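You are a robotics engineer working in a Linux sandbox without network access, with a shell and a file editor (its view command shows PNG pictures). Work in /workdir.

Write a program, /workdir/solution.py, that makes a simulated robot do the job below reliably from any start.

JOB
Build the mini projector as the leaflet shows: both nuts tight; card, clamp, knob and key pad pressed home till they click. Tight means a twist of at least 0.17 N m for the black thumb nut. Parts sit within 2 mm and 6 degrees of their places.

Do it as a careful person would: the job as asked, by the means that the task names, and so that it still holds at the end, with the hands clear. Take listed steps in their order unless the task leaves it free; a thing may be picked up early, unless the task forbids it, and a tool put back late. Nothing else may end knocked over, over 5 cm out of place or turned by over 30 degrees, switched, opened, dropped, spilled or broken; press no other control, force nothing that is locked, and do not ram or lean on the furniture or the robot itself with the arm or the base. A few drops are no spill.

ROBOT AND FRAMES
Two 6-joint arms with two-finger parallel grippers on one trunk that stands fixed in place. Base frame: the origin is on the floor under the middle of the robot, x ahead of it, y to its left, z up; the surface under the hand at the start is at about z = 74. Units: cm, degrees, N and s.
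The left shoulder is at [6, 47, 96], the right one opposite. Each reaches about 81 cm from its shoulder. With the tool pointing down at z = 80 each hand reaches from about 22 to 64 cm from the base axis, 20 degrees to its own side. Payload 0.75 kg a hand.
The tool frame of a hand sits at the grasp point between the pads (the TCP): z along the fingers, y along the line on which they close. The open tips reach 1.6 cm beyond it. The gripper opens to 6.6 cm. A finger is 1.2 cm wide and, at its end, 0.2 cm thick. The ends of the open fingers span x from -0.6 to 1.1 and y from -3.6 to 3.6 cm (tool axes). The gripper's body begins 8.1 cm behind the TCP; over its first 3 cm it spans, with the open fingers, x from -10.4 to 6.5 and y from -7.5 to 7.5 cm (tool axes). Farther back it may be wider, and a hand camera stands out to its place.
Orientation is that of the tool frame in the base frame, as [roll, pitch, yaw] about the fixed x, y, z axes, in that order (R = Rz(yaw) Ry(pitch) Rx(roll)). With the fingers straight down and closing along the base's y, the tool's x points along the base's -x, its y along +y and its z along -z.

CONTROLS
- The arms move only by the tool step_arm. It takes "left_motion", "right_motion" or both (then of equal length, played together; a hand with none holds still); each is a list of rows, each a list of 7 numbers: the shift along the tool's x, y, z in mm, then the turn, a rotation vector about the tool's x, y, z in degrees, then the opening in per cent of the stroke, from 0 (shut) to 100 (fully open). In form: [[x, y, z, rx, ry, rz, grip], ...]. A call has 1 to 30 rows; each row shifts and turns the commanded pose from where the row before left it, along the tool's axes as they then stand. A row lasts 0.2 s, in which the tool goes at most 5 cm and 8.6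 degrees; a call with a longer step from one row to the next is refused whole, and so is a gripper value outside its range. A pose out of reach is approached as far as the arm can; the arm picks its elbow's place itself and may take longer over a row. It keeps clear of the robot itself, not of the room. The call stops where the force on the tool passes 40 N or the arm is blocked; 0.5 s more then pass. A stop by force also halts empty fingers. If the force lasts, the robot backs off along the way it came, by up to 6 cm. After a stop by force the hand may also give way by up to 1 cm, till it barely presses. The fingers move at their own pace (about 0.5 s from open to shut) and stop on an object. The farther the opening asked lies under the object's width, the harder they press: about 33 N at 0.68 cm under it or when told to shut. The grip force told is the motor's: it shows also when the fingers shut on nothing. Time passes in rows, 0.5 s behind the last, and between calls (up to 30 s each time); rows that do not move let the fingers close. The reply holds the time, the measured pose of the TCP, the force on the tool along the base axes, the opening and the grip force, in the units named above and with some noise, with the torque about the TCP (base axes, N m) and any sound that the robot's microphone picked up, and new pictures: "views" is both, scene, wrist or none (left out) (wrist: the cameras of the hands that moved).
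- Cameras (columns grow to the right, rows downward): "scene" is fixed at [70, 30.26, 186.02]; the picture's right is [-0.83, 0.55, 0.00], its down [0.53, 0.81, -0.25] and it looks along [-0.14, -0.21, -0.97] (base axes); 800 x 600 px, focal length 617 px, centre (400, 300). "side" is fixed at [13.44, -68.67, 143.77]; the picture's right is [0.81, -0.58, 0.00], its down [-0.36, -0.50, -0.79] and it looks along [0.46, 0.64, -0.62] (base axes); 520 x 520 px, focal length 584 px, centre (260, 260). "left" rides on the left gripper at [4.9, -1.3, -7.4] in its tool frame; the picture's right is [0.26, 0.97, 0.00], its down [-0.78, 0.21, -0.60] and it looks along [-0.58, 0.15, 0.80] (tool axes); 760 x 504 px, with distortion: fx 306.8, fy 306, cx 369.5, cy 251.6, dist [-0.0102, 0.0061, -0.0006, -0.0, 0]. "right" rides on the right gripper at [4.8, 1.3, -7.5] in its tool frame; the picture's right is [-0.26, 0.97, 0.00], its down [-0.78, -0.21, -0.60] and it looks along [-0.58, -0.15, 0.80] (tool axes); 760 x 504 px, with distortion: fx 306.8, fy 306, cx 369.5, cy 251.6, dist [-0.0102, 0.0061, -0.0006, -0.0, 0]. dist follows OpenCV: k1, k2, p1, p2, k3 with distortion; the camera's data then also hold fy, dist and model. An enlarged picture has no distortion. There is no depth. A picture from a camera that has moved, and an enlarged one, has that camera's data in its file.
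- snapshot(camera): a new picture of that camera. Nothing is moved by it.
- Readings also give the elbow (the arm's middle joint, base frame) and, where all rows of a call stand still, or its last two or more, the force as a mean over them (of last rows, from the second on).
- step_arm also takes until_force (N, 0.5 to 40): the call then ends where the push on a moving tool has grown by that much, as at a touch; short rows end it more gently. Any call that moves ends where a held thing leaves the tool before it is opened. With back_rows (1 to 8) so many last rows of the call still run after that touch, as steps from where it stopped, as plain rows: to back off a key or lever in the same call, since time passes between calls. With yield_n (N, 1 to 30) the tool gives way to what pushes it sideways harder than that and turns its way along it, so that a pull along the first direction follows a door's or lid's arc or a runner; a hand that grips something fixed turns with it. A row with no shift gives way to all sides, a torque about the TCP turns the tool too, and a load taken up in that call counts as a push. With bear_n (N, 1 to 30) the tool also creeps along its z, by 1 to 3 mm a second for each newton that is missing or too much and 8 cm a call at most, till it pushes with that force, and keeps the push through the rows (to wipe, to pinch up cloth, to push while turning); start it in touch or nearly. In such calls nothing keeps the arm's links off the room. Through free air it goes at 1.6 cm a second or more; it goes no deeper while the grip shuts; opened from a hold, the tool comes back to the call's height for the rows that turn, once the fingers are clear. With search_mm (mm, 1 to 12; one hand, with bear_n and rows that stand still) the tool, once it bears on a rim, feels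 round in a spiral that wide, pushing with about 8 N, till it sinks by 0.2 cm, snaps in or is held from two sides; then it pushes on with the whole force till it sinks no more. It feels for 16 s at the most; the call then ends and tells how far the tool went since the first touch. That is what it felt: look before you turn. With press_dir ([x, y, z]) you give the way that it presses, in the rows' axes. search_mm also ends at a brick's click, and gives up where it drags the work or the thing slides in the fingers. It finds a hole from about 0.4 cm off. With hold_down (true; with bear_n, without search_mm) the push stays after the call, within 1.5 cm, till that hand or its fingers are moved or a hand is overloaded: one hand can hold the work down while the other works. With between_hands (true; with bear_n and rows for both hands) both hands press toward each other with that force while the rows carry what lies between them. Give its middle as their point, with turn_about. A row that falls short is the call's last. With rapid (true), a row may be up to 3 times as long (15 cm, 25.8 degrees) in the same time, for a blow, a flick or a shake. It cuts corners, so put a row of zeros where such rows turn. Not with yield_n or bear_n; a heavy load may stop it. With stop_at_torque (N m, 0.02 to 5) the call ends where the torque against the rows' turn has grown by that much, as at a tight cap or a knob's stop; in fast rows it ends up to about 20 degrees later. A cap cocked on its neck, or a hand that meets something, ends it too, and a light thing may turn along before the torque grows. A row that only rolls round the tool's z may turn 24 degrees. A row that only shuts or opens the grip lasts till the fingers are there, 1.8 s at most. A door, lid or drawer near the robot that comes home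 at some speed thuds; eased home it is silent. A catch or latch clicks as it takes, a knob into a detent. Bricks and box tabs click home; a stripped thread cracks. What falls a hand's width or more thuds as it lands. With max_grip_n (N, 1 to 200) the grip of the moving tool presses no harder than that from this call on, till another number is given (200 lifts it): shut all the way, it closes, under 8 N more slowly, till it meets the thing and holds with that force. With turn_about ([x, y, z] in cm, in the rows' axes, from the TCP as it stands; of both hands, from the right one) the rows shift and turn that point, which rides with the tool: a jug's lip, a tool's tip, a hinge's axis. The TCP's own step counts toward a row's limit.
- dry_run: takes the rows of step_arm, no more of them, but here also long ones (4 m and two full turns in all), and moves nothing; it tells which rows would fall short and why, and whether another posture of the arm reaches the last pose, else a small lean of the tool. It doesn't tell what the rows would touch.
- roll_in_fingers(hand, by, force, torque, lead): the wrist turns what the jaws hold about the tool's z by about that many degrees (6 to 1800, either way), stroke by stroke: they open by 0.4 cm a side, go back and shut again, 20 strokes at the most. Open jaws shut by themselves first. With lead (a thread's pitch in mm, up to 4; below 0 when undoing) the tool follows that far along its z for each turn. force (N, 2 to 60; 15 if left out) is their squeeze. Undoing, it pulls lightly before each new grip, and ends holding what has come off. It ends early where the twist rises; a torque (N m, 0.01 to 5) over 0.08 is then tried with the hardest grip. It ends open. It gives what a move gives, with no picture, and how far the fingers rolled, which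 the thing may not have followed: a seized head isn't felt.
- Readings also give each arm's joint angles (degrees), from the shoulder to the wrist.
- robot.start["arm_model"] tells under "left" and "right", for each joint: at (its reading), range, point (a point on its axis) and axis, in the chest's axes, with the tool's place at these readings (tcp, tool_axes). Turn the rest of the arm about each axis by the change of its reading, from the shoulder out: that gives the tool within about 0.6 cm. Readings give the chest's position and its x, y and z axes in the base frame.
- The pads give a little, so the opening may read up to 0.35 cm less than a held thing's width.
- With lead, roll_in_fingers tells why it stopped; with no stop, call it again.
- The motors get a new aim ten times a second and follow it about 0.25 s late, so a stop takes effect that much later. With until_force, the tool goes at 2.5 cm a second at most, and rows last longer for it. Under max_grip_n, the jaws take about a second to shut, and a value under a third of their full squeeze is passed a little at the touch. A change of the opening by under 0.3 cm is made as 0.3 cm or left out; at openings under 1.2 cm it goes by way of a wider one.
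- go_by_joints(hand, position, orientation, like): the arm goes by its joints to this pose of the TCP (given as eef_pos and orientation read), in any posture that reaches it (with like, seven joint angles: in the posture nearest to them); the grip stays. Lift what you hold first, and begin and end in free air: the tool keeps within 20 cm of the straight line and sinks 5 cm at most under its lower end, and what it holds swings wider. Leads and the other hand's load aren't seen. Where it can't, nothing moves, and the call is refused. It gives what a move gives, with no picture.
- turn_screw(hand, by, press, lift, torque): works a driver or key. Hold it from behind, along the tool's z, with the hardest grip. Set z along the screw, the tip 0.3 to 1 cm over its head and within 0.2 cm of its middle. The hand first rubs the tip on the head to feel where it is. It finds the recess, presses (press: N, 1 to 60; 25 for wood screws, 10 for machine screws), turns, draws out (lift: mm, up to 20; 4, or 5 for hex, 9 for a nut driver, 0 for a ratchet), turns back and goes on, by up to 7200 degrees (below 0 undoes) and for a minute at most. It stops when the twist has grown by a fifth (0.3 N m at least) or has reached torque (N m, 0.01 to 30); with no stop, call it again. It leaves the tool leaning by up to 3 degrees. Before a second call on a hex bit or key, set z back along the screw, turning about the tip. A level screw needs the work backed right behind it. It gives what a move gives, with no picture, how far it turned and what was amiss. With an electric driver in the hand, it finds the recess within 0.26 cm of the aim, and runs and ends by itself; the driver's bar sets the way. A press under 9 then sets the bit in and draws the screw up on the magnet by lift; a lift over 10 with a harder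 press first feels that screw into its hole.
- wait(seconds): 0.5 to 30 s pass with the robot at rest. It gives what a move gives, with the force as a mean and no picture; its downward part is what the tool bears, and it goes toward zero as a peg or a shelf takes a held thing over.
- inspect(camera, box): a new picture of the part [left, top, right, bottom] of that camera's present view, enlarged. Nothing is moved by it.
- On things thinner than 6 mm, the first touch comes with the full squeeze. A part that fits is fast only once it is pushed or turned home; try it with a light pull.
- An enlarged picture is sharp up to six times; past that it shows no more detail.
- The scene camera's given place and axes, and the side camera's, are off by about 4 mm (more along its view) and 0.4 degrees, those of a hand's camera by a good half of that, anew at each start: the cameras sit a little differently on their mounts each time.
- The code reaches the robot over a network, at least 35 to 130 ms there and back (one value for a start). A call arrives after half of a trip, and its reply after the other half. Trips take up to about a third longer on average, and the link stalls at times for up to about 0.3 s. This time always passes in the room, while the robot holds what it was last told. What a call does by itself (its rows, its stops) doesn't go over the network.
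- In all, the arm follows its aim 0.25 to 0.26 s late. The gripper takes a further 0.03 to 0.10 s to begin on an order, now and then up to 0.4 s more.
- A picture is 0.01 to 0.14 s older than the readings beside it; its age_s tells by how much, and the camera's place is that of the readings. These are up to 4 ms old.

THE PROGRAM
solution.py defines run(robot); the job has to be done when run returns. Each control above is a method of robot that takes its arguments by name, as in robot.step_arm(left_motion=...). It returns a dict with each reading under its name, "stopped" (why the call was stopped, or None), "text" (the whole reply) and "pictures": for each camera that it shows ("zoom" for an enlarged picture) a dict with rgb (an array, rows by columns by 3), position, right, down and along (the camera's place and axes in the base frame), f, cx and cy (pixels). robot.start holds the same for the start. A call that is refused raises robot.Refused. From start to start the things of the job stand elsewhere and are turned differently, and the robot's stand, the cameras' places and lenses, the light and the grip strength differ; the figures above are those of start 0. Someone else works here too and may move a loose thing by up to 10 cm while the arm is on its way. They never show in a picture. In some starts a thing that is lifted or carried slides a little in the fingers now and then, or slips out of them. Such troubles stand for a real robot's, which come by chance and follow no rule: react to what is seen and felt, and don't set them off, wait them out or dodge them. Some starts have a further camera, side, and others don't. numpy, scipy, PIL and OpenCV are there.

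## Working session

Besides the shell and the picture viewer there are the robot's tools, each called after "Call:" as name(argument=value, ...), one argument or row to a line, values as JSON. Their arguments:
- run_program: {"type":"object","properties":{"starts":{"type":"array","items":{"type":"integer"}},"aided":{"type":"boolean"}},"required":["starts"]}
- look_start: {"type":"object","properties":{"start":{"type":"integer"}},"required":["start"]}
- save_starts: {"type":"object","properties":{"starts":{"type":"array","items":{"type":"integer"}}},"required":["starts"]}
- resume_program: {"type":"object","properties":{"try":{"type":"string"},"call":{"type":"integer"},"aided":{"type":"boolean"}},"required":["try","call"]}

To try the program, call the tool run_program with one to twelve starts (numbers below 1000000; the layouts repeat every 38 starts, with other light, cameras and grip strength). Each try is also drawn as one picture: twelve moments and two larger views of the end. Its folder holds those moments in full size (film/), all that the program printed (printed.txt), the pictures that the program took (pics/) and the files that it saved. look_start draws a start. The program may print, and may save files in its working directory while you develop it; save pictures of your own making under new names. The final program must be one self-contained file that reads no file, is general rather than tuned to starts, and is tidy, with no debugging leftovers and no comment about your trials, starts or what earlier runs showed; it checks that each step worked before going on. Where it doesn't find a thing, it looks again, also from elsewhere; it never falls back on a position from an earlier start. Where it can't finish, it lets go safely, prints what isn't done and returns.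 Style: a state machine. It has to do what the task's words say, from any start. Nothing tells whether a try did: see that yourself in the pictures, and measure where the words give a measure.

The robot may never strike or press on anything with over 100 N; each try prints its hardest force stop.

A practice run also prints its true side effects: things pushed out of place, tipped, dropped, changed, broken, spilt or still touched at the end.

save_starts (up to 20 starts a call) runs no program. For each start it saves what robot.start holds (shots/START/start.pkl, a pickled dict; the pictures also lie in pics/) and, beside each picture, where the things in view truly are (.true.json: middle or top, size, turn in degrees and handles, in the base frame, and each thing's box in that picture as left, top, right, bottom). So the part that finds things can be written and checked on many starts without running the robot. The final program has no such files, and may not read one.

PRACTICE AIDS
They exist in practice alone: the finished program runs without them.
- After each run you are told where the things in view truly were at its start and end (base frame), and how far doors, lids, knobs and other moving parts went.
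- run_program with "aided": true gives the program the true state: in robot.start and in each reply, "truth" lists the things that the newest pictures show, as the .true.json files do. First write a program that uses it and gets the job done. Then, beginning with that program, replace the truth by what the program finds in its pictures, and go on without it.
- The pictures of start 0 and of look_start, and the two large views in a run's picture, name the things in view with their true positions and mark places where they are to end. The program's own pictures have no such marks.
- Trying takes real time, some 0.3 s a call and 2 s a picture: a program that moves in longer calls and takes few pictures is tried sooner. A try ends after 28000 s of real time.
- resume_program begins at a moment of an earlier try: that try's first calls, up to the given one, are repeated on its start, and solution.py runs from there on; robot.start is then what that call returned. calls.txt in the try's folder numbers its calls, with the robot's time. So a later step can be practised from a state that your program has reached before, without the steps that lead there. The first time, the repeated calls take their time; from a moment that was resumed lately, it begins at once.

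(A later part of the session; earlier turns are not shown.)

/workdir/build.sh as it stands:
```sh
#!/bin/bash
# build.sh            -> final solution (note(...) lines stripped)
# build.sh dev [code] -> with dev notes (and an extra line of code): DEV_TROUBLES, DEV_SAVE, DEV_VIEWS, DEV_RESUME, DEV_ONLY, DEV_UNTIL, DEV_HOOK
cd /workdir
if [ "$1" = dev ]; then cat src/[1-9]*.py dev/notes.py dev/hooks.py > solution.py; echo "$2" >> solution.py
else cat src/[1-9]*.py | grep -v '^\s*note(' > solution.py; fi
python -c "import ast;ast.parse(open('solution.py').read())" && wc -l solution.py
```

```bash
cd /workdir; cat src/70_plan.py src/50_belief.py
```

```text
# ---------------------------------------------------------------- choosing grips, hands and places

TRAVEL_HEIGHT = TABLE + 9.0
LEANS = (0, 12, 25, 37, 45, 52, 65, 78)
HAND_CORNERS = np.array([(x, s * y, z) for s in (1, -1) for x, y, z in (
    (-0.143, 0, TIP), (0.855, 0, TIP), (-2.8, 3.3, -5), (2.9, 3.3, -4.6), (-2.2, 7.6, -7.6), (3, 7.6, -7.6), (7, 3.5, -6.6), (-10.4, 4, -8.1))])
GRIP = np.dtype([("pose", float, (4, 4)), ("axis", float, 3), ("width", float), ("span", float), ("cost", float)])
REGRASP = 2.0

Leg = collections.namedtuple("Leg", "hand grip spare goal final")


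@functools.lru_cache(maxsize=None)
def grips_of(name, askew=False):
    """Tool poses in a kind's own frame. Askew grips meet its faces at an angle and only serve to fetch it."""
    kind, grips = KINDS[name], []
    closing, half = (turn(2, 90), np.eye(4), turn(0, 90)), (kind.shape.high - kind.shape.low) / 2
    point = PINCH * (0, 1, 1) if name == "nut" else PINCH
    spins = ROUND[:6] if kind.twins is ROUND else kind.twins[:2] if name == "lens" else [np.eye(4)]
    slants = list(itertools.product((0, 2), (-45, -30, -15, 15, 30, 45))) if askew else [(0, 0)]
    for (axis, middle, width, cost), spin, (about, slant) in itertools.product(kind.pinches, spins, slants):
        face = np.abs(closing[axis][:3, 2 - about]) @ half
        span = width / math.cos(slant * DEG) + 1.2 * abs(math.tan(slant * DEG))
        if span < FULL_OPENING - 0.6 and width / 2 * abs(math.tan(slant * DEG)) < face:
            base = spin @ shift(*middle) @ closing[axis]
            grips += [(base @ turn(about, slant) @ turn(1, quarter + lean) @ flip @ shift(*-point), base[:3, 1], width, span,
                       cost + abs(slant) / 15) for quarter, lean, flip in itertools.product(range(0, 360, 90), LEANS, HALF_TURN)]
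    return np.array(grips, GRIP).view(np.recarray)


def lift_for(shape, poses):
    """How far a thing has to be lifted to pass over all others."""
    return np.maximum(5.0, TRAVEL_HEIGHT - (poses[..., 2, :3] @ shape.vertices.T).min(-1) - poses[..., 2, 3])


def grip_costs(shape, poses, grips):
    """What it costs each hand to hold a thing at these poses with each grip, and to lift it from there."""
    upward = np.einsum("nk,gkj->ngj", poses[:, 2, :3], grips.pose[:, :3, 1:3])
    n, g = np.nonzero((np.abs(upward[..., 0]) < 0.55) & (upward[..., 1] < -0.55))
    low = poses[n] @ grips.pose[g]
    x, z = (low[:, k, :3] @ HAND_CORNERS.T + low[:, k, 3:] for k in (0, 2))
    floor = np.where(x < PLATFORM.high[0] + 0.4, PLATFORM.high[2] + 0.4, TABLE + np.where(HAND_CORNERS[:, 1] == 0, 0.1, 0.6))
    clear = (z - (HAND_CORNERS[:, 1] == 0) * np.abs(low[:, 2, 1:2]) * (grips.span[g, None] / 2 + 0.6) > floor).all(1)
    n, g, low = n[clear], g[clear], low[clear]
    high = low.copy()
    high[:, 2, 3] += lift_for(shape, poses)[n]
    costs = np.full((2, len(poses), len(grips)), np.inf, np.float32)
    for h, hand in enumerate(HANDS):
        costs[h, n, g] = np.maximum(strain(hand, low), strain(hand, high)) + grips.cost[g] + 3 * np.abs(low[:, 2, 1])
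    return costs


def seat_costs(step, poses, grips):
    """Grip costs at a seat: a nut is held straight, and what is pressed home nearly so."""
    upright = -poses[:, 2, :3] @ grips.pose[:, :3, 2].T
    penalty = {"screw": np.where(upright > 0.995, 0, np.inf), "click": 6 * (1 - upright)}.get(step.finish, 2 * (1 - upright))
    return grip_costs(KINDS[step.name].shape, poses, grips) + penalty.astype(np.float32)


def squared(local, grip, share=1.0):
    """A thing's pose in the tool frame once the fingers have centred it and turned it by this share toward their faces."""
    middle, axis = apply(local @ grip.pose, PINCH), local[:3, :3] @ grip.axis
    swing = np.cross(axis, (0, np.sign(axis[1]), 0))
    swing = unit(swing) * math.asin(min(1.0, np.linalg.norm(swing))) * share
    return shift(*middle * (1, 0, 1)) @ from_twist(np.r_[0, 0, 0, swing]) @ shift(*-middle) @ local


class Planner:
    """Finds how to bring a thing to its goal, setting it down to take it anew where one grip will not do."""

    def __init__(self, world):
        self.world = world

    def grips(self, thing):
        """The grips to choose from; the last is the present one, if the thing is held."""
        if not thing.held:
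            return grips_of(thing.name)
        pose = inv(squared(thing.local, thing.grip))
        present = np.array([(pose, pose[:3, 1], thing.grip.width, thing.grip.width, 0.0)], GRIP)
        return np.concatenate([grips_of(thing.name), present]).view(np.recarray)

    def start_costs(self, thing, grips):
        """What it costs each hand to take a thing where it is; a grip that has failed costs more."""
        if thing.held:
            costs = np.full((2, 1, len(grips)), np.inf, np.float32)
            costs[HANDS.index(thing.parent.parent.hand), 0, -1] = 0
            return costs
        costs = grip_costs(thing.shape, thing.pose[None], grips)
        for hand, pose in thing.shunned:
            costs[HANDS.index(hand)] += np.abs(grips.pose - pose)[:, :3, :3].max((1, 2)) < 0.25
        return costs

    def stations(self, thing, rests, without=(), pitch=4.0, yaws=12):
        """Free poses on the table, and the room round each."""
        spots = np.array([shift(x, y) for x in np.arange(24, 60, pitch) for y in np.arange(-36, 46, pitch)])
        spots = spots[self.world.room(spots[:, :2, 3], thing, *without) > (6 if thing.kind.large else 3)]
        turns = np.array([turn(2, 360 * k / yaws) @ rest for rest in rests for k in range(yaws)])
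        poses = (spots[:, None] @ turns).reshape(-1, 4, 4)
        counts = (9, 6, 1) if thing.kind.large else (2, 2, 2)
        grid = np.array(list(itertools.product(*map(np.linspace, thing.shape.low, thing.shape.high, counts))))
        room = self.world.room(np.einsum("nij,kj->nki", poses[:, :2, :3], grid) + poses[:, None, :2, 3], thing, *without).min(1)
        return poses[room > 1.3], room[room > 1.3]

    def tightness(self, thing, pose, grip, spare):
        """The least gap between the hand and anything else on its way straight down to this grip."""
        shape, tool = jaws(round(grip.span + 0.1, 2), spare), pose @ grip.pose
        near = [(s, T) for s, T in self.world.obstacles(thing) if np.linalg.norm(apply(T, s.centre) - tool[:3, 3]) < s.radius + 22]
        least = 0.6
        if grip.span > grip.width and thing.kind.large:
            least = clearance(thing.shape, raised(tool @ squared(inv(grip.pose), grip), 0.5), near, least)
        for height in (0, 0.8, 1.6, 3, 5, 8):
            if least < 0 or clearance(shape, raised(tool, height), [(thing.shape, pose)], 0.1) < -0.02:
                return -1.0
            least = min(clearance(shape, raised(tool, height), near, least), clearance(PALM, raised(tool, height), near, least + 0.4) - 0.4)
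        return least

    def check(self, thing, pose, grip, taking):
        """The cost of the tight room for a grip at a pose, and how much wider than the thing the fingers may open."""
        options = []
        for spare, cost in ((min(1.6, FULL_OPENING - grip.span), 0), (0.7, 0.5)) if taking else ((0.4, 0),):
            least = self.tightness(thing, pose, grip, round(spare, 1))
            options.append((np.inf if least < 0.02 else cost + 2 * max(0, 1 - least / (0.5 if taking else 0.25)), spare))
            if options[-1][0] < 0.5:
                break
        return min(options)

    def search(self, thing, grips, goals, goal_costs, stations=np.zeros((0, 4, 4)), tolls=()):
        """The cheapest chain of at most three carries; grips are tested for room only once they are chosen."""
        nodes, ends, checked = np.concatenate([thing.pose[None], goals, stations]), 1 + len(goals), {}
        costs = np.concatenate([self.start_costs(thing, grips), goal_costs, grip_costs(thing.shape, stations, grips)], 1)
        usable = np.isfinite(costs).any((0, 1))
        costs, grips, tolls = costs[..., usable], grips[usable], np.r_[np.full(ends, np.inf), tolls].astype(np.float32)
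        centres, roles = nodes[:, :3, :3] @ thing.shape.centre + nodes[:, :3, 3], np.digitize(np.arange(len(nodes)), (1, ends))

        def test(n, g):
            result = (0, 0) if thing.held and n == 0 else self.check(thing, nodes[n], grips[g], not 0 < n < ends)
            twins = np.flatnonzero((np.abs(centres - centres[n]).max(1) < 0.01) & (roles == roles[n]))
            apart = np.abs(nodes[twins, None] @ grips.pose - nodes[n] @ grips.pose[g]).max((2, 3))
            for k, j in zip(*np.nonzero((apart < 0.01) & (grips.span == grips.span[g]))):
                if (twins[k], j) not in checked:
                    checked[twins[k], j] = result
                    costs[:, twins[k], j] += result[0]

        for _ in range(120 if len(grips) else 0):
            value = np.r_[np.inf, np.zeros(len(goals)), np.full(len(stations), np.inf)].astype(np.float32)
            onward, route, node = [costs + value[:, None]], [], 0
            for _ in range(2 if len(stations) else 0):
                value = np.minimum(value, (costs + onward[-1].min(1)[:, None]).min((0, 2)) + tolls)
                onward.append(costs + value[:, None])
            while onward and not 0 < node < ends:
                table = onward.pop()
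                rest = table.min(1)
                while True:
                    totals = costs[:, node] + rest
                    h, g = np.unravel_index(totals.argmin(), totals.shape)
                    if node or (0, g) in checked or np.isinf(totals[h, g]):
                        break
                    test(0, g)
                route.append((h, g, node, table[h, :, g].argmin(), totals[h, g]))
                node = route[-1][3]
            if np.isinf(route[0][4]):
                break
            fresh = {(n, g) for _, g, a, b, _ in route for n in (a, b)} - set(checked)
            if not fresh:
                return route[0][4], [Leg(HANDS[h], grips[g], checked[a, g][1], nodes[b], b < ends) for h, g, a, b, _ in route]
            for n, g in fresh:
                test(n, g)
        return np.inf, []

    def fetch(self, thing, goals, worth, final):
        """One carry with an askew grip to the best of these poses on the table."""
        grips = grips_of(thing.name, True)
        start = grip_costs(thing.shape, thing.pose[None], grips).min((0, 1))
        grips = grips[np.argsort(start)[:min(150, np.isfinite(start).sum())]]
        cost, legs = self.search(thing, grips, goals, grip_costs(thing.shape, goals, grips) + worth[:, None].astype(np.float32))
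        return cost + REGRASP, [leg._replace(final=final) for leg in legs]

    def set_down(self, thing, rests, pitch):
        stations, room = self.stations(thing, rests, pitch=pitch)
        wobbly = np.where(stations[:, 2, 2] > 0.9, 0.5 * (thing.shape.high[:2].min() < 0.7), 0.2)
        return stations, REGRASP + wobbly + np.maximum(0, 1 - room / 4)

    def lying(self, thing):
        """The rest in which a thing lies now."""
        return min(thing.kind.rests, key=lambda rest: min(np.linalg.norm(rest[2, :3] - (thing.pose @ T)[2, :3]) for T in thing.kind.twins))

    def to_seat(self, thing, step, host):
        """The cost and legs of a plan for a step, trying the more roundabout ways only if need be."""
        grips, rests, lying = self.grips(thing), thing.kind.rests, self.lying(thing)
        goals = host.pose @ step.seat @ np.array(thing.kind.twins)
        goal_costs = seat_costs(step, goals, grips)
        plans = [self.search(thing, grips, goals, goal_costs)]
        if plans[0][0] > 1.5 * REGRASP:
            plans.append(self.search(thing, grips, goals, goal_costs, *self.set_down(thing, rests[:1] + [lying] * (lying is not rests[0]), 4.0)))
        if min(cost for cost, _ in plans) > goal_costs.min() + 5 * REGRASP * (1 + thing.moves) and thing.moves < 5 and not thing.held:
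            stations, tolls = self.set_down(thing, [lying], 4.0)
            costs = grip_costs(thing.shape, stations, grips)
            onward = np.minimum((costs + goal_costs.min(1)[:, None]).min((0, 2)), costs.min((0, 2)) + goal_costs.min() + 3 * REGRASP)
            plans.append(self.fetch(thing, stations, tolls + onward, False))
        if min(cost for cost, _ in plans) > 1e3:
            plans.append(self.search(thing, grips, goals, goal_costs, *self.set_down(thing, rests, 6.0)))
        return min(plans, key=lambda plan: plan[0])

    def to_table(self, thing, goals, worth):
        """A plan that ends at the best of these poses on the table."""
        grips = self.grips(thing)
        plan = self.search(thing, grips, goals, grip_costs(thing.shape, goals, grips) + worth[:, None].astype(np.float32))
        if plan[0] > worth.min(initial=0) + 3 * REGRASP and not thing.held:
            plan = min(plan, self.fetch(thing, goals, worth, True), key=lambda plan: plan[0])
        return plan

    def aside(self, thing):
        """A plan that takes a part off the place kept for the chassis, to where it is easily taken again."""
        stations, tolls = self.set_down(thing, [self.lying(thing)], 4.0)
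        costs = grip_costs(thing.shape, stations, grips_of(thing.name))
        return self.to_table(thing, stations, tolls + costs.min((0, 2)) + np.linalg.norm(stations[:, :2, 3] - thing.centre[:2], axis=1) / 50)

    def bench_costs(self, poses):
        """How awkward the leaflet's steps would be with the chassis at each of these poses."""
        seats, total = {"chassis": np.eye(4), "projector": np.eye(4)}, np.maximum(0, 34 - poses[:, 0, 3]) / 6
        for step in LEAFLET_STEPS:
            seats[step.name] = seats[step.host] @ step.seat
            thing, grips = self.world.named(step.name), grips_of(step.name)
            fetch = np.array([np.linalg.norm(thing.centre[:2] - SHOULDER[hand][:2]) for hand in HANDS]) * thing.known
            fetch = (np.maximum(fetch - 55, 0) / 8) ** 2
            grips = grips[(grips.cost < 0.2) & (grips.pose[:, 2, 2] < -0.7)][:28]
            at_seat = seat_costs(step, poses @ seats[step.name], grips).min(2)
            total = total + np.minimum((at_seat + np.minimum(fetch - fetch.min(), REGRASP * (4 if thing.kind.large else 1))[:, None]).min(0), 30)
        return total

    def in_the_way(self, poses):
        """The loose small parts, and for each chassis pose whether they lie on its place."""
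        loose = [t for t in self.world.things if t.known and t.kind.pinches and not t.kind.large and not t.parent]
        hits = np.zeros((len(loose), len(poses)), bool)
        for k, thing in enumerate(loose):
            points = apply(thing.pose, thing.shape.vertices)
            points = points[ConvexHull(points[:, :2]).vertices]
            local = np.einsum("nki,nij->nkj", points - poses[:, None, :3, 3], poses[:, :3, :2])
            hits[k] = (np.abs(local) < KINDS["chassis"].shape.high[:2] + 1.3).all(2).any(1)
        return loose, hits

    def shut_in(self, thing, bench):
        """Whether a loose part could hardly be taken with the finished projector standing at the bench."""
        grips = grips_of(thing.name)
        costs = grip_costs(thing.shape, thing.pose[None], grips).min((0, 1))
        easy = [g for g in np.argsort(costs)[:12] if costs[g] < costs.min() + 1.5]
        projector = [(KINDS["cover"].shape, bench @ shift(z=RIM))]
        return bool(easy) and all(min(clearance(shape, thing.pose @ grips.pose[g], projector) for shape in (
            PALM, jaws(round(grips.span[g] + 0.1, 2), 0.7))) < 0.6 for g in easy)

    def bench(self, chassis):
        """Where the empty chassis should stand for the hands to reach all its seats."""
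        poses, room = self.stations(chassis, chassis.kind.rests, self.in_the_way(chassis.pose[None])[0], 2.0, 24)
        grips = grips_of("chassis")
        grips = grips[grips.pose[:, 2, 2] < -0.7]
        start = np.minimum(grip_costs(chassis.shape, chassis.pose[None], grips), 9)
        worth = REGRASP * self.in_the_way(poses)[1].sum(0) + 2 * np.maximum(0, 1 - room / 3)
        worth += (grip_costs(chassis.shape, poses, grips) + start).min((0, 2))
        rough = worth + np.linalg.norm(poses[:, :2, 3] - (36, 6), axis=1) / 2
        best = np.argsort(rough)[:600]
        worth = worth[best] + self.bench_costs(poses[best])
        now = self.bench_costs(chassis.pose[None])[0]
        note("bench", now, worth.min(initial=np.inf))
        return poses[best[worth.argmin()]] if worth.min(initial=np.inf) + REGRASP < now else chassis.pose


# ---------------------------------------------------------------- one Kalman filter for arms, cameras and things

class Belief:
    """The joint uncertainty of all frames, six error terms each."""

    def __init__(self):
        self.frames, self.cov = [], np.zeros((0, 0))

    def enrol(self, frame):
        self.frames.append(frame)
        self.cov = np.pad(self.cov, (0, 6))
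        return slice(len(self.cov) - 6, len(self.cov))

    def update(self, H, innovation, noise):
        gain = np.linalg.solve(H @ self.cov @ H.T + noise, H @ self.cov).T
        self.cov -= gain @ H @ self.cov
        self.cov = (self.cov + self.cov.T) / 2
        change = gain @ innovation
        for frame in self.frames:
            frame.correct(change[frame.slot])


class Frame:
    """A pose relative to a parent frame. Its errors are a shift and a turn in the parent's axes."""

    def __init__(self, belief, parent, local, cov):
        self.belief, self.parent, self.local = belief, parent, local
        self.slot = belief.enrol(self)
        self.loosen(cov)

    @property
    def pose(self):
        return self.parent.pose @ self.local if self.parent else self.local

    def attach(self, parent, pose, cov):
        self.parent, self.local = parent, inv(parent.pose) @ pose if parent else pose
        self.fade(0.0, cov)

    def loosen(self, cov):
        self.belief.cov[self.slot, self.slot] += cov

    def fade(self, keep, cov):
        self.belief.cov[self.slot] *= keep
        self.belief.cov[:, self.slot] *= keep
        self.loosen((1 - keep ** 2) * cov)

    def correct(self, change):
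        origin = self.local[:3, 3]
        self.local = shift(*origin) @ from_twist(change) @ shift(*-origin) @ self.local

    def sway(self):
        """The twist about the base origin that each error term gives this frame."""
        H = self.parent.sway() if self.parent else np.zeros((6, len(self.belief.cov)))
        H[:, self.slot] += adjoint((self.parent.pose if self.parent else np.eye(4)) @ shift(*self.local[:3, 3]))
        return H

    def rides_on(self, other):
        return self.parent is not None and (self.parent is other or self.parent.rides_on(other))


class Joints(Frame):
    """An arm's tool as its joints place it. Its errors are the offsets of the joint readings."""

    BENDING = np.array([0.0, 0.0, 0.05, 0.35, 0.4, 0.0])

    def __init__(self, belief, hand):
        super().__init__(belief, None, np.eye(4), np.diag(np.square(np.array([0.9, 0.6, 0.7, 1.6, 1.0, 1.4]) * DEG)))
        self.hand, self.offsets, self.read, self.bend = hand, np.zeros(6), np.zeros(6), np.zeros(6)

    def take(self, read):
        self.read, self.bend = read, self.BENDING * gravity_torques(self.hand, read)
        self.correct(np.zeros(6))

    def correct(self, change):
        self.offsets = self.offsets + change / DEG
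        self.local = forward(self.hand, self.read + self.offsets + self.bend)

    def sway(self):
        H = np.zeros((6, len(self.belief.cov)))
        H[:, self.slot] = adjoint(shift(*self.local[:3, 3])) @ jacobian(self.hand, self.read + self.offsets)
        return H
```

```bash
cd /workdir; cat src/30_parts.py; cat dev/notes.py
```

```text
# ---------------------------------------------------------------- the kit, measured in cm

CLOTH = (70, 105, 135)
GREY, DARK, STEEL, WHITE = (105, 105, 108), (42, 42, 44), (165, 165, 165), (210, 210, 205)
PINK, YELLOW = (190, 115, 125), (220, 185, 48)
FLOOR, RIM, LEAD = 0.8, 1.6, (0.12, 0.12)
POSTS = ((8.3, 5.0), (-8.3, -5.0))
LID = 4.5
TIP, TIP_MIDDLE, FULL_OPENING = 1.6, 0.36, 6.6
PINCH = np.array([TIP_MIDDLE, 0.0, TIP - 0.15])


def plate_guides(T, slots, half):
    """Two grooved uprights that take plates at these places along x."""
    solids = []
    for side in (T, T @ turn(2, 180)):
        solids.append(wall(half, 0.315, (slots[0] - 0.7, slots[-1] + 0.7), (FLOOR, 2.4), LEAD, GREY).moved(side @ turn(2, 90)))
        for x, s in itertools.product(slots, (1, -1)):
            rib = wall(0.385, 0.315, sorted((s * (half - 0.5), s * half)), (FLOOR, 2.4), LEAD, GREY)
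            solids.append(rib.moved(side @ shift(x) @ turn(2, 90 - 90 * s)))
    return solids


def saddle(T, z, colour):
    """A bar with two horns that holds the lens barrel; z gives its foot, its top and the horns' top."""
    horn = Solid([(x, s * y, h) for x, y, h in ((1.535, 0.3, z[0]), (1.93, 0.3, z[0]), (1.93, 0.3, z[2]),
                                                (1.535, 0.3, z[2] - 0.2), (1.7, 0.3, z[2])) for s in (1, -1)], colour)
    return [box(1.535, 0.3, z[:2], colour).moved(T), horn.moved(T), horn.moved(T @ turn(2, 180))]


def posts():
    solids = []
    for x, y in POSTS:
        solids += [disc(0.43, (FLOOR, 5.9), GREY, x, y, 16), lathe([(0.3, 5.9), (0.3, 6.98), (0.2, 7.1)], STEEL, x, y, 14)]
    return solids


def chassis():
    solids = [box(9.1, 5.8, (0, FLOOR), (71, 71, 73))]
    for T in (np.eye(4), turn(2, 180)):
        solids += [box(9.5, (5.82, 6.2), (0, RIM), GREY).moved(T), box((9.12, 9.5), 5.82, (0, RIM), GREY).moved(T)]
    for x, y, half_x, half_y, top in ((-7.7, 2.4, 1.035, 2.535, 1.8), (-4.74, 2.4, 1.335, 2.535, 1.5),
                                      (3.7, -2.1, 0.335, 0.635, 1.7), (7.9, -2.1, 0.335, 0.635, 1.7),
                                      (1.3, -3.5, 1.135, 1.535, 1.5), (-6.6, -3.3, 0.635, 2.035, 2.0)):
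        solids += pocket(shift(x, y), half_x, half_y, 0.275, (FLOOR, top), LEAD, GREY)
    solids += plate_guides(shift(-0.3, 2.4), (-2.1, -0.7, 0.7, 2.1), 2.535)
    solids += plate_guides(shift(5.8, 2.4) @ turn(2, 45), (0,), 2.835)
    for y in (-3.475, -4.715):
        solids += saddle(shift(5.8, y), (FLOOR, 1.9, 3.4), GREY)
    for x, y in ((-4.8, -4.9), (-1.0, -2.6)):
        solids += [disc(0.45, (FLOOR, 1.3), GREY, x, y, 16), lathe([(0.2, 1.3), (0.2, 1.95), (0.11, 2.1)], GREY, x, y, 10)]
    solids += [disc(0.3, (FLOOR, 1.3), GREY, x, y, 14) for x, y in ((-4.8, -2.1), (-1.0, -4.9))]
    return solids + posts()


def lamp():
    metal = (165, 168, 175)
    solids = [box(1, 2.5, (0, 0.35), metal), box((0.52, 0.9), 2.49, (0.35, 4.4), metal),
              box((0.52, 0.9), 1.19, (4.4, 4.41), YELLOW), box((0.9, 0.95), 1.0, (1.33, 3.33), WHITE),
              box((0.9, 0.98), 0.6, (1.73, 2.93), YELLOW), box((-0.85, 0.52), 2.38, (0.35, 3.6), (55, 57, 62), True)]
    return solids + [box((-1, 0.52), 0.1, (0.35, 4.4), metal).moved(shift(0, 0.597 * i)) for i in range(-4, 5)]


def funnel():
    horn = [(x, s * y, 2.35 + t * z) for x, y, z in ((0.81, 2.22, 1.79), (-1.3, 0.91, 0.92)) for s in (1, -1) for t in (1, -1)]
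    return [box(1.3, 2.5, (0, 0.27), DARK), box((0.81, 1.28), 2.48, (0.27, 4.4), DARK), Solid(horn, (190, 195, 200)),
            box((1.28, 1.29), 2.02, (0.63, 4.07), WHITE)]


def board():
    solids = [box(2.4, 1.9, (0, 0.19), (40, 105, 55)), box(1.0, (-1.5, 0.1), (0.19, 1.97), (190, 190, 192))]
    solids += pocket(shift(-0.4, 1.1), 1.125, 0.325, 0.26, (0.19, 0.905), LEAD, (200, 195, 175))
    chips = (((-2.05, -1.35), (-0.7, 0.1)), ((1.3, 2.1), (-1.3, -0.5)), ((1.4, 2.0), (-0.16, 0.08)))
    return solids + [box(x, y, (0.19, 0.27), DARK) for x, y in chips]


def speaker():
    return [box(1.1, 1.5, (0, 2.11), DARK), disc(0.965, (2.11, 2.2), (195, 195, 190), sides=24)]


def tile(half_x, half_y, height, radius, colour):
    """An upright slab with rounded corners."""
    arc = [(half_y - radius + radius * math.cos(a), height / 2 - radius + radius * math.sin(a)) for a in np.radians((0, 45, 90))]
    return Solid([(s * half_x, t * y, height / 2 + u * z) for y, z in arc
                  for s, t, u in itertools.product((1, -1), repeat=3)], colour)


def card():
    return [box(1.1, 0.3, (0, 2.6), (175, 42, 42)), box(0.73, 0.33, (1.05, 2.15), (140, 135, 140)), box(0.93, 0.305, (0.02, 0.5), (140, 105, 40))]


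def plate(rim, pane, half=2.5):
    return [tile(0.35, half, 4.4, 0.2, rim), box(0.355, half - 0.5, (0.55, 3.85), pane, True)]


def fan():
    return [tile(0.6, 2.0, 4.0, 0.3, (52, 52, 52))]


def lens():
    black, glass = (62, 62, 64), (85, 80, 150)
    rings = ((1.465, (-1.81, 3.1), black, False), (1.79, (0.37, 0.81), (175, 140, 50), False), (1.775, (0.36, 0.82), black, False),
             (1.76, (-3.1, -1.81), black, False), (1.2, (3.1, 3.11), glass, True), (1.25, (-3.11, -3.1), glass, True))
    return [disc(r, span, colour, sides=32, ghost=ghost).moved(shift(z=1.75) @ turn(0, -90)) for r, span, colour, ghost in rings]


def clamp():
    return [box(2.4, 0.6, (4.2, 4.8), YELLOW)] + [box(x, 0.6, (0, 4.2), YELLOW) for x in ((1.8, 2.4), (-2.4, -1.8))]


def cover():
    black = (50, 50, 52)
    solids = [box(9.5, 6.2, (0, LID), WHITE), box(3.52, 0.64, (6.1, 6.9), black)]
    solids += [box(x, 0.64, (LID, 6.1), black) for x in ((2.64, 3.52), (-3.52, -2.64))]
    solids += pocket(shift(-3.0, 3.9), 1.94, 0.945, 0.245, (LID, LID + 0.5), LEAD, black)
    solids += [disc(0.33, (LID, LID + 0.005), DARK, x, y, 14) for x, y in POSTS]
    return solids + [lathe([(0.3, LID), (0.3, LID + 0.8), (0.2, LID + 0.9)], STEEL, 5.8, -3.4, 14)]


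def projector():
    return [box(9.5, 6.2, (0, RIM), GREY)] + [solid.moved(shift(z=RIM)) for solid in cover()] + posts()[1::2]


def nut():
    return [disc(1.06, (0.4, 1.2), (58, 58, 60), sides=28), disc(0.75, (0, 0.4), DARK, sides=20),
            disc(0.34, (1.2, 1.205), (25, 33, 42), sides=16)]


def keypad():
    return [box(1.9, 0.91, (0, 1.45), (120, 120, 122))] + [disc(0.415, (1.45, 1.57), DARK, x, 0, 16) for x in (-1.2, 0, 1.2)]


def knob():
    return [lathe([(1.36, 0), (1.36, 1.32), (1.23, 1.45)], (60, 135, 130), sides=28)]


def rack():
    solids = [box(12.2, 4.0, (0, 0.6), PINK)]
    for x, half_x, half_y in ((-10, 0.35, 2.5), (-6, 0.35, 2.5), (-2, 0.35, 2.8), (2, 0.35, 2.5), (6, 0.35, 2.5), (10, 0.6, 2)):
        solids += pocket(shift(x), half_x + 0.07, half_y + 0.07, 0.4, (0.6, 1.88), LEAD, PINK)
    return solids


def card_stand():
    return [box(2.4, 1.8, (0, 0.5), PINK)] + pocket(np.eye(4), 1.17, 0.38, 0.4, (0.5, 1.28), LEAD, PINK)


def cradle():
    return [box(2.8, 3.0, (0, 0.39), PINK)] + [s for y in (-1.41, 1.19) for s in saddle(shift(0, y), (0.39, 0.92, 1.94), PINK)]


def leaflet():
    return [box((0, 0.15), 21.6, (0, 28), (205, 200, 190)).moved(turn(1, 31))]


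def platform():
    return [box((-20, 18.2), 61.5, (TABLE + 1, 84.3), (60, 60, 62), True)] + [
        disc(7.5, (84.3, 102), DARK, 6, y, 8, True) for y in (47, -47)]


def fingers(opening, sweep=0.0):
    """The two fingers in the tool frame, with the room they sweep while opening farther."""
    def section(side, z, x, outer):
        return [(a, side * (opening / 2 + b), z) for a in x for b in (0.09 * (TIP - z), outer + sweep / 2)]

    solids = []
    for side in (1, -1):
        waist = section(side, -2.0, (-1.373, 1.565), 1.737)
        root = section(side, -5.0, (-2.8, 2.3), 2.65) + section(side, -7.5, (-2.0, 2.05), 2.65)
        bulge = disc(1.0, sorted((side * (opening / 2 + 0.55), side * (opening / 2 + 2.65))), DARK, sides=12, ghost=True)
        solids += [Solid(section(side, TIP, (-0.143, 0.855), 0.109) + waist, DARK), Solid(waist + root, DARK, True),
                   bulge.moved(shift(1.93, 0, -4.85) @ turn(0, -90))]
    return solids


PALM = Shape([box(*spans, DARK, True) for spans in (((-2.2, 3.0), 7.6, (-10, -7.6)), ((3.0, 7.0), 3.5, (-10, -6.6)),
                                                    ((-10.4, -2), 4.0, (-13.5, -8.1)), (4, 4, (-23, -10)))], 0.25)
UPPER_LINK = Shape([box((-4, 9), 5, (-4, 34), DARK, True)], 0.5)
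FORE_LINK = Shape([box((-3, 33), 4.5, 4, DARK, True)], 0.5)
PLATFORM = Shape(platform(), 0.4)


@functools.lru_cache(maxsize=None)
def jaws(opening, sweep=0.0):
    return Shape(fingers(opening, sweep))


# ---------------------------------------------------------------- the catalogue

HALF_TURN = (np.eye(4), turn(2, 180))
ROUND = tuple(turn(2, angle) for angle in range(0, 360, 30))
SIDES = (np.eye(4), turn(0, 90), turn(0, -90), turn(1, 90), turn(1, -90), turn(0, 180))


class Kind:
    """A sort of thing. Twins are the turns that leave it the same, pinches are (closing axis, middle, width, cost),
    usual counts the sides it is met lying on, and sites are the (kind, pose) places of a holder."""

    def __init__(self, solids, twins=(np.eye(4),), pinches=(), usual=1, sites=(), spacing=0.12):
        self.shape, self.twins, self.pinches, self.usual, self.sites = Shape(solids, spacing), twins, pinches, usual, sites
        self.large, self.rests = self.shape.radius > 8, []
        for side in SIDES[:1] if self.large or sites else SIDES:
            if not any(np.allclose((side @ twin)[2, :3], rest[2, :3]) for twin in twins for rest in self.rests):
                centre, lowest = apply(side, self.shape.centre), apply(side, self.shape.vertices)[:, 2].min()
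                self.rests.append(shift(-centre[0], -centre[1], TABLE - lowest) @ side)


def plate_kind(rim, pane, half=2.5):
    return Kind(plate(rim, pane, half), HALF_TURN, [(1, (0, 0, 3.4), 2 * half, 0), (0, (0, 0, 3.7), 0.7, 0.6),
                                                    (1, (0, 0, 2.2), 2 * half, 1.0), (2, (0, 0, 2.2), 4.4, 1.5)])


def block_pinches(x, y, z, height):
    return [(0, (0, 0, height), x, 0), (1, (0, 0, height), y, 0), (2, (0, 0, z / 2), z, 1.0)]


KINDS = {
    "leaflet": Kind(leaflet(), spacing=0.4),
    "cover": Kind(cover(), pinches=[(1, (0, 0, 6.2), 1.28, 0)]),
    "chassis": Kind(chassis(), pinches=[(1, (-0.3, -0.04, 1.55), 0.815, 0), (0, (-0.3, -0.25, 1.75), 5.6, 0.8)]),
    "projector": Kind(projector()),
    "rack": Kind(rack(), sites=[(name, shift(x, 0, 0.6)) for name, x in (
        ("blue plate", -10), ("white plate", -6), ("mirror", -2), ("orange plate", 2), ("white plate", 6))]),
    "stand": Kind(card_stand(), HALF_TURN, sites=[("card", shift(z=0.5))]),
    "cradle": Kind(cradle(), sites=[("lens", shift(z=0.67))]),
    "board": Kind(board(), pinches=[(0, (0, -0.7, 1.0), 2.0, 0), (1, (0, -0.7, 1.3), 1.6, 0.3), (0, (0, -0.7, 0.2), 4.8, 1.5),
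                                    (2, (0, -0.7, 1.0), 2.0, 1.5), (0, (-0.4, 1.2, 0.75), 2.77, 1.5)]),
    "speaker": Kind(speaker(), HALF_TURN, block_pinches(2.2, 3.0, 2.2, 1.3)),
    "card": Kind(card(), HALF_TURN, [(0, (0, 0, 1.8), 2.2, 0), (1, (0, 0, 1.8), 0.6, 0.3), (2, (0, 0, 1.3), 2.6, 1.0)]),
    "funnel": Kind(funnel(), pinches=[(1, (1.0, 0, 3.2), 4.96, 0), (0, (0, 0, 2.5), 2.59, 0.8), (2, (1.0, 0, 2.2), 4.4, 1.5)]),
    "lamp": Kind(lamp(), pinches=[(1, (0, 0, 3.3), 4.98, 0), (0, (-0.05, 0, 3.6), 1.9, 0.4), (2, (0, 0, 2.2), 4.4, 1.5)]),
    "orange plate": plate_kind((225, 130, 50), (115, 115, 105)),
    "white plate": plate_kind((215, 212, 205), (150, 140, 145)),
    "blue plate": plate_kind((55, 85, 175), (65, 45, 55)),
    "mirror": plate_kind((65, 150, 80), (160, 130, 135), 2.8),
    "fan": Kind(fan(), HALF_TURN, [(1, (0, 0, 3.0), 4.0, 0), (0, (0, 0, 3.3), 1.2, 0.5), (2, (0, 0, 2.0), 4.0, 1.0)]),
    "lens": Kind(lens(), [shift(z=1.75) @ turn(1, angle) @ shift(z=-1.75) for angle in range(0, 360, 90)],
                 [(0, (0, -1.0, 1.45), 3.0, 0), (0, (0, 1.9, 1.45), 3.0, 0.6), (0, (0, 2.7, 1.5), 3.0, 1.5), (0, (0, -2.6, 1.5), 3.5, 1.2)]),
    "clamp": Kind(clamp(), HALF_TURN, [(0, (0, 0, 3.9), 4.8, 0), (1, (0, 0, 4.35), 1.2, 0.4), (2, (0, 0, 4.5), 0.6, 0.8),
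                                       (0, (0, 0, 1.0), 4.8, 2.0)] + [
        (0, (x, 0, z), 0.6, 1.5) for x in (2.1, -2.1) for z in (0.8, 2.8)], usual=2),
    "nut": Kind(nut(), ROUND, [(0, (0, 0, 0.7), 2.2, 0), (2, (0.7, 0, 0.8), 0.8, 1.5)]),
    "keypad": Kind(keypad(), HALF_TURN, block_pinches(3.8, 1.82, 1.45, 0.75)),
    "knob": Kind(knob(), ROUND, [(0, (0, 0, 0.6), 2.72, 0), (2, (0, 0, 0.7), 1.4, 1.5)]),
}
PAIRS = ("white plate", "nut")


Step = collections.namedtuple("Step", "name host seat depth finish")


def step(name, x, y, z, depth, finish=None, yaw=0, host="chassis"):
    """A part's seat in its host's frame, and how far it slides down its guides."""
    return Step(name, host, shift(x, y, z) @ turn(2, yaw), depth, finish)


LEAFLET_STEPS = (
    step("board", -2.9, -3.5, 1.3, 0.8),
    step("speaker", 1.3, -3.5, FLOOR, 0.7),
    step("card", -0.4, 1.1, 0.19, 0.72, "click", host="board"),
    step("funnel", -4.74, 2.4, FLOOR, 0.7),
    step("lamp", -7.7, 2.4, FLOOR, 1.0),
    step("orange plate", -1.0, 2.4, FLOOR, 1.6),
    step("white plate", -2.4, 2.4, FLOOR, 1.6),
    step("white plate", 1.8, 2.4, FLOOR, 1.6),
    step("blue plate", 0.4, 2.4, FLOOR, 1.6),
    step("fan", -6.6, -3.3, FLOOR, 1.2),
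    step("mirror", 5.8, 2.4, FLOOR, 1.6, yaw=45),
    step("lens", 5.8, -4.69, 1.63, 1.3),
    step("clamp", 5.8, -2.1, FLOOR, 0.9, "click"),
    step("cover", 0, 0, RIM, 1.2),
    step("nut", *POSTS[0], RIM + LID, 1.0, "screw", host="projector"),
    step("nut", *POSTS[1], RIM + LID, 1.0, "screw", host="projector"),
    step("keypad", -3.0, 3.9, RIM + LID, 0.5, "click", host="projector"),
    step("knob", 5.8, -3.4, RIM + LID, 0.9, "click", host="projector"),
)


import pickle, io, os, time as _t, traceback
_N = [0]; _J = [None]; _SERVO = []; _T0 = _t.process_time(); _LOG = []; _VIEWS = []; _CALLS = [0]; _TRUTH = [[]]
_TN = dict(chassis='chassis', lamp='lamp', funnel='funnel', fan='fan', board='board', speaker='speaker', lens='projector lens', cover='cover', card='card', clamp='clamp', nut='nut', mirror='mirror', knob='knob', keypad='key', projector='#')
_TN.update({'white plate': 'grooved', 'orange plate': 'orange', 'blue plate': 'blue'})
import builtins as _b
_OUT = open('log.txt', 'w')
def print(*a, flush=False): _b.print(*a, file=_OUT, flush=True)
def _f(v, n=2): return '[' + ' '.join('%.*f' % (n, x) for x in np.ravel(v)) + ']'
def _opt(name, default=None): return globals().get('DEV_' + name, default)
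class _Proxy:
    def __init__(s, robot, start=None): s._r = robot; s.start = start or robot.start; s.Refused = robot.Refused
    def __getattr__(s, name):
        f = getattr(s._r, name)
        def call(**k):
            r = f(**k); _CALLS[0] += 1
            if 'truth' in r and r.get('pictures'): _TRUTH[0] = r['truth']; _moved(r['truth'])
            if name not in ('inspect', 'snapshot'):
                _LOG.append((_CALLS[0], name, k, {a: b for a, b in r.items() if a not in ('pictures', 'truth')}))
                extra = [l for l in r['text'].split('\n') if not l.startswith(('left_', 'right_', 'clock', 'chest', 'left joints', 'right joints', 'stops so far'))]
                if extra and name != 'go_by_joints': print('   TEXT c%d' % _CALLS[0], ' | '.join(extra)[:500])
            return r
        return call
def _true(t):
    c = [np.array(x['centre']) for x in _TRUTH[0] if _TN.get(t.name, '#') in x['name']]
    return min(c, key=lambda p: np.linalg.norm(p - t.centre)) if c else None
def _ref(s):
    for n, k in KINDS.items():
        if k.shape is s: return n
    for n in ('PALM', 'PLATFORM', 'UPPER_LINK', 'FORE_LINK'):
        if globals()[n] is s: return n
    return ('jaws', round(2 * np.abs(s.solids[0].points[:, 1]).min(), 2))
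def _shot(tag, view, shape, pose):
    _N[0] += 1
    im = (255 * (view.rgb / 255.) ** 0.7).astype(np.uint8); w = _J[0].world
    others = [(s, T) for s, T in w.occluders(view) if s is not shape or gap(T, pose)[0] > 1.5]
    for u in Outline(view, shape, pose, others, 900).uv: cv2.circle(im, (int(round(u[0])), int(round(u[1]))), 1, (255, 0, 0) if 'card' not in tag else (0, 255, 255), -1)
    cv2.putText(im, '%d %s' % (_N[0], tag), (5, 22), 0, 0.8, (255, 255, 0), 2)
    cv2.imwrite('o%03d.jpg' % _N[0], im[..., ::-1]); return _N[0]
class _P(pickle.Pickler):
    def persistent_id(s, o):
        if isinstance(o, _Proxy): return ('robot',)
        if isinstance(o, type) and globals().get(o.__name__) is o: return ('g', o.__name__)
        if isinstance(o, Kind): return ('k', [n for n, k in KINDS.items() if k is o][0])
        if isinstance(o, Shape) and _ref(o) in KINDS: return ('s', _ref(o))
        if isinstance(o, Step): return ('t', [i for i, x in enumerate(LEAFLET_STEPS) if x is o][0])
def _load(path, proxy):
    class U(pickle.Unpickler):
        def persistent_load(s, p): return {'robot': lambda: proxy, 'g': lambda: globals()[p[1]], 'k': lambda: KINDS[p[1]], 's': lambda: KINDS[p[1]].shape, 't': lambda: LEAFLET_STEPS[p[1]]}[p[0]]()
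    return U(open(path, 'rb')).load()
def _flush():
    pickle.dump(_LOG, open('log.pkl', 'wb')); pickle.dump(_VIEWS, open('views.pkl', 'wb'))
def _keep(n, t, v, F):
    if _opt('VIEWS'):
        w = _J[0].world; same = [x for x in _VIEWS if x['id'] == id(v) and x['call'] == _CALLS[0]]
        _VIEWS.append(dict(n=n, id=id(v), call=_CALLS[0], jpg=same[0]['jpg'] if same else cv2.imencode('.jpg', v.rgb, [1, 94, cv2.IMWRITE_JPEG_SAMPLING_FACTOR, 0x111111])[1], f=v.f, centre=v.centre, camera=v.pose, name=t.name, pose=t.pose,
                       parent=type(t.parent).__name__, doubt=w.doubt(v.camera, t, t.shape), fit=F.pose, merit=F.merit, truth=_TRUTH[0], others=[(_ref(s), T) for s, T in w.occluders(v, t)], riders=[(x.name, inv(t.pose) @ x.pose) for x in w.riders(t)]))
_LAST = {}
def _moved(truth):
    job = _J[0]
    for x in truth:
        c = np.array(x['centre']); old = _LAST.setdefault(x['name'], [])
        if old and min(np.linalg.norm(c - o) for o in old) > 0.45 and not (job and job.holding and _TN.get(job.thing.name, '#') in x['name']):
            print('   TRUTH c%d %s %s -> %s tilt %s yaw %s' % (_CALLS[0], x['name'], _f(min(old, key=lambda o: np.linalg.norm(c - o)), 1), _f(c, 1), x.get('tilt'), x.get('yaw')))
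    for name in {x['name'] for x in truth}:
        if not (job and job.holding and _TN.get(job.thing.name, '#') in name): _LAST[name] = [np.array(x['centre']) for x in truth if x['name'] == name] + (_LAST[name][:3] if 'groov' in name else [])
def note(kind, *a):
    if kind != 'servo' and _SERVO: print('   servo', ' '.join(_SERVO)); _SERVO.clear()
    if kind == 'state':
        job = _J[0] = a[0]
        print('%s t=%.0f cpu=%.0f c%d' % (a[1].upper(), max(x.reply['clock'] for x in job.arms.values()), _t.process_time() - _T0, _CALLS[0]), flush=True)
        if a[1] == 'choose' and _opt('SAVE'):
            st = job.robot.start; st = dict(st, pictures={k: dict(v, rgb=np.broadcast_to(np.uint8(0), v['rgb'].shape)) for k, v in st['pictures'].items()})
            for v in st['pictures'].values(): v['shape'] = v.pop('rgb').shape
            for x in job.arms.values(): x.reply = {k: v for k, v in x.reply.items() if k != 'pictures'}
            _P(open('s%d.pkl' % _CALLS[0], 'wb')).dump((job, st, _CALLS[0]))
        if a[1] == 'choose': _flush()
        if job.troubles > _opt('TROUBLES', 99) or _CALLS[0] > _opt('CALLS', 1600) or (job.steps and job.steps[0].name == _opt('UNTIL')): raise SystemExit
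    elif kind == 'measure':
        t, v, F = a; d = offset(t.shape, t.pose, F.pose); w = _J[0].world; tr = _true(t)
        n = _shot('%s %.2f' % (t.name, F.merit), v, t.shape, F.pose)
        print('   see #%d %s %.2f d=%s %s' % (n, t.name, F.merit, _f(d[:3] * 10, 1), _f(d[3:] / DEG, 1)), '' if tr is None else 'err ' + _f(10 * (apply(F.pose, t.shape.centre) - tr), 0))
        _keep(n, t, v, F)
    elif kind == 'fingers': print('   fingers %.2f' % a[2].merit, _f(to_twist(inv(a[0].pose) @ a[2].pose)[:3]))
    elif kind == 'enter': print('   enter %s %.2f' % (a[0], a[3]), _f(a[2].pose[:2, 3], 1), round(heading(a[2].pose)))
    elif kind == 'bench': print('   bench %.1f -> %.1f' % a)
    elif kind == 'servo': _SERVO.append(_f(a[1] * 10, 1))
    elif kind == 'plan':
        print('   plan', a[0].thing.name, ' + '.join('%s w%.1f%s lean%.0f->(%.0f,%.0f)%.0f' % (l.hand, l.grip.width, '~' if l.grip.span > l.grip.width else '', math.acos(min(1, -(a[0].thing.pose @ l.grip.pose)[2, 2])) / DEG, *l.goal[:2, 3], math.acos(min(1, -(l.goal @ l.grip.pose)[2, 2])) / DEG) for l in a[1]))
    elif kind == 'grip': print('   grip %.2f of %.2f f=%s' % (a[0].arm.opening, a[0].leg.grip.width, a[0].arm.reply[a[0].arm.hand + '_gripper_force']))
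    elif kind == 'descend': print('   DOWN h %.2f of %.2f xy%s F%s %s' % (a[1], a[2], _f(a[3][:2] * 10, 1), _f(a[0].arm.force, 0), 'RIM' if a[1] > a[2] - 0.25 else ''))
    elif kind == 'rock': print('   ROCK%d h %.2f -> %.2f xy%s F%s %s' % (a[1], a[2], a[0].height(), _f(a[0].arm.miss(a[0].goal(), a[0].thing.local[:3, 3])[:2] * 10, 1), _f(a[0].arm.force, 0), 'CLICK' if 'snap' in a[0].arm.heard else ''))
    elif kind == 'audit':
        if a[1] > 4 + 0.03 * a[2]: print('   audit %s %d of %d' % (a[0].name, a[1], a[2]))
    elif kind == 'stroke': x = a[0].arm; print('   stroke %.2f twist %.2f z %.2f q6 %.0f open %.2f f %s F%s' % (a[1], x.twist, x.pose[2, 3], x.joints.read[5], x.opening, x.reply[x.hand + '_gripper_force'], _f(x.force, 0)), _f(apply(inv(x.pose) @ a[0].host.pose, a[0].step.seat[:3, 3])), (a[2] or '')[30:70])
    elif kind == 'press': print('   press %d h %.2f F%s %s' % (a[1], a[2], _f(a[0].arm.force, 0), 'CLICK' if 'snap' in a[0].arm.heard else ''))
    elif kind == 'verify':
        t, v, snug, loose, e = a; n = _shot('%s %.2f' % (t.name, loose.merit), v, t.shape, loose.pose); _keep(n, t, v, loose)
        print('   VERIFY #%d %s snug %.2f loose %.2f %s %s' % (n, t.name, snug.merit, loose.merit, _f(e[:3] * 10, 1), _f(e[3:] / DEG, 1)))
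    elif kind != 'guess': print('   ' + kind, *[_f(x) if isinstance(x, np.ndarray) else '%.2f' % x if isinstance(x, float) else x for x in a])
def run(robot):
    proxy = _Proxy(robot)
    try:
        if _opt('RESUME'):
            job, proxy.start, _CALLS[0] = _load('/workdir/runs/' + _opt('RESUME'), proxy)
            for v in proxy.start['pictures'].values(): v['rgb'] = np.zeros(v['shape'], np.uint8)
            for t in job.world.things: t.__dict__.setdefault('sought', False)
            job.__dict__.setdefault('turned', None)
            job.survey = lambda: (job.__dict__.pop('survey'), job.choose)[1]; job.survey.__name__ = 'resumed'
        else: job = Job(proxy)
        if _opt('ONLY'): job.steps = [s for s in job.steps if s.name in _opt('ONLY')]
        if _opt('HOOK'): _opt('HOOK')(job)
        job.run()
    except SystemExit: print('dev stop')
    except Exception: print(traceback.format_exc()[-900:])
    finally: _flush()
```

```bash
cd /workdir; ./build.sh dev "DEV_TROUBLES=8; DEV_SAVE=1; DEV_VIEWS=1"; tail -3 solution.py; python -c "import solution"; rm -f log.txt; cat dev/rep.py; du -sh runs data; df -h /workdir | tail -1
```

```text
2443 solution.py
    except Exception: print(traceback.format_exc()[-900:])
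    finally: _flush()
DEV_TROUBLES=8; DEV_SAVE=1; DEV_VIEWS=1
import sys,re,glob
def brief(path):
    out=[];cur=''
    for l in open(path):
        l=l.rstrip(); s=l.strip()
        if s.startswith('plan'):
            p=s.split(); name=' '.join(p[1:p.index('left' if 'left' in p and ('right' not in p or p.index('left')<p.index('right')) else 'right')])
            tag=name[:6]+('*' if ' + ' in s else '')
            if not out or out[-1]!='\t'+tag: out.append('\t'+tag)
        elif s.startswith('DOWN'): out.append('R' if 'RIM' in s else 'in')
        elif s.startswith('ROCK'): out.append('k%s:%s'%(s[4],s.split()[4]))
        elif s.startswith('stroke'): p=s.split(); out.append('%d/%s'%(float(p[1]),p[3]))
        elif s.startswith('audit'): out.append('(%s)'%s)
        elif s.startswith('press 0'): out.append('p%s%s'%(s.split()[3],'C' if 'CLICK' in s else ''))
        elif s.startswith('PUSH_HOME'): out.append('PUSH')
        elif s.startswith('VERIFY #'): p=s.split(); i=p.index('snug'); out.append('v%s/%s'%(p[i+1][1:],p[i+3][1:]))
        elif s.startswith('TEXT') and ('stopped' in s and 'torque grew' not in s or 'heard' in s and 'snap' not in s): out.append('{%s}'%re.sub(r'TEXT |stopped in row \d+ |; the commanded.*','',s)[:70])
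        elif s.startswith('TEXT') and 'snap' in s: out.append('snap')
        elif s.startswith(('SURVEY','SWEEP','LET_GO','HUNT')): out.append(s.split()[0])
        elif not l.startswith(' ') and not re.match(r'[A-Z_]+ t=',l): out.append('<<%s>>'%s[:110])
    return ' '.join(out).replace('\t','| ')
for d in sorted(glob.glob('/workdir/runs/%s_start*'%sys.argv[1]),key=lambda d:int(d.split('start')[-1])):
    if len(sys.argv)>2 and d.split('start')[-1] not in sys.argv[2:]: continue
    print(d.split('/')[-1],brief(d+'/log.txt'),'\n')
2.1G	runs
526M	data
/dev/vda        252G  4.7G   77G   6% /
```

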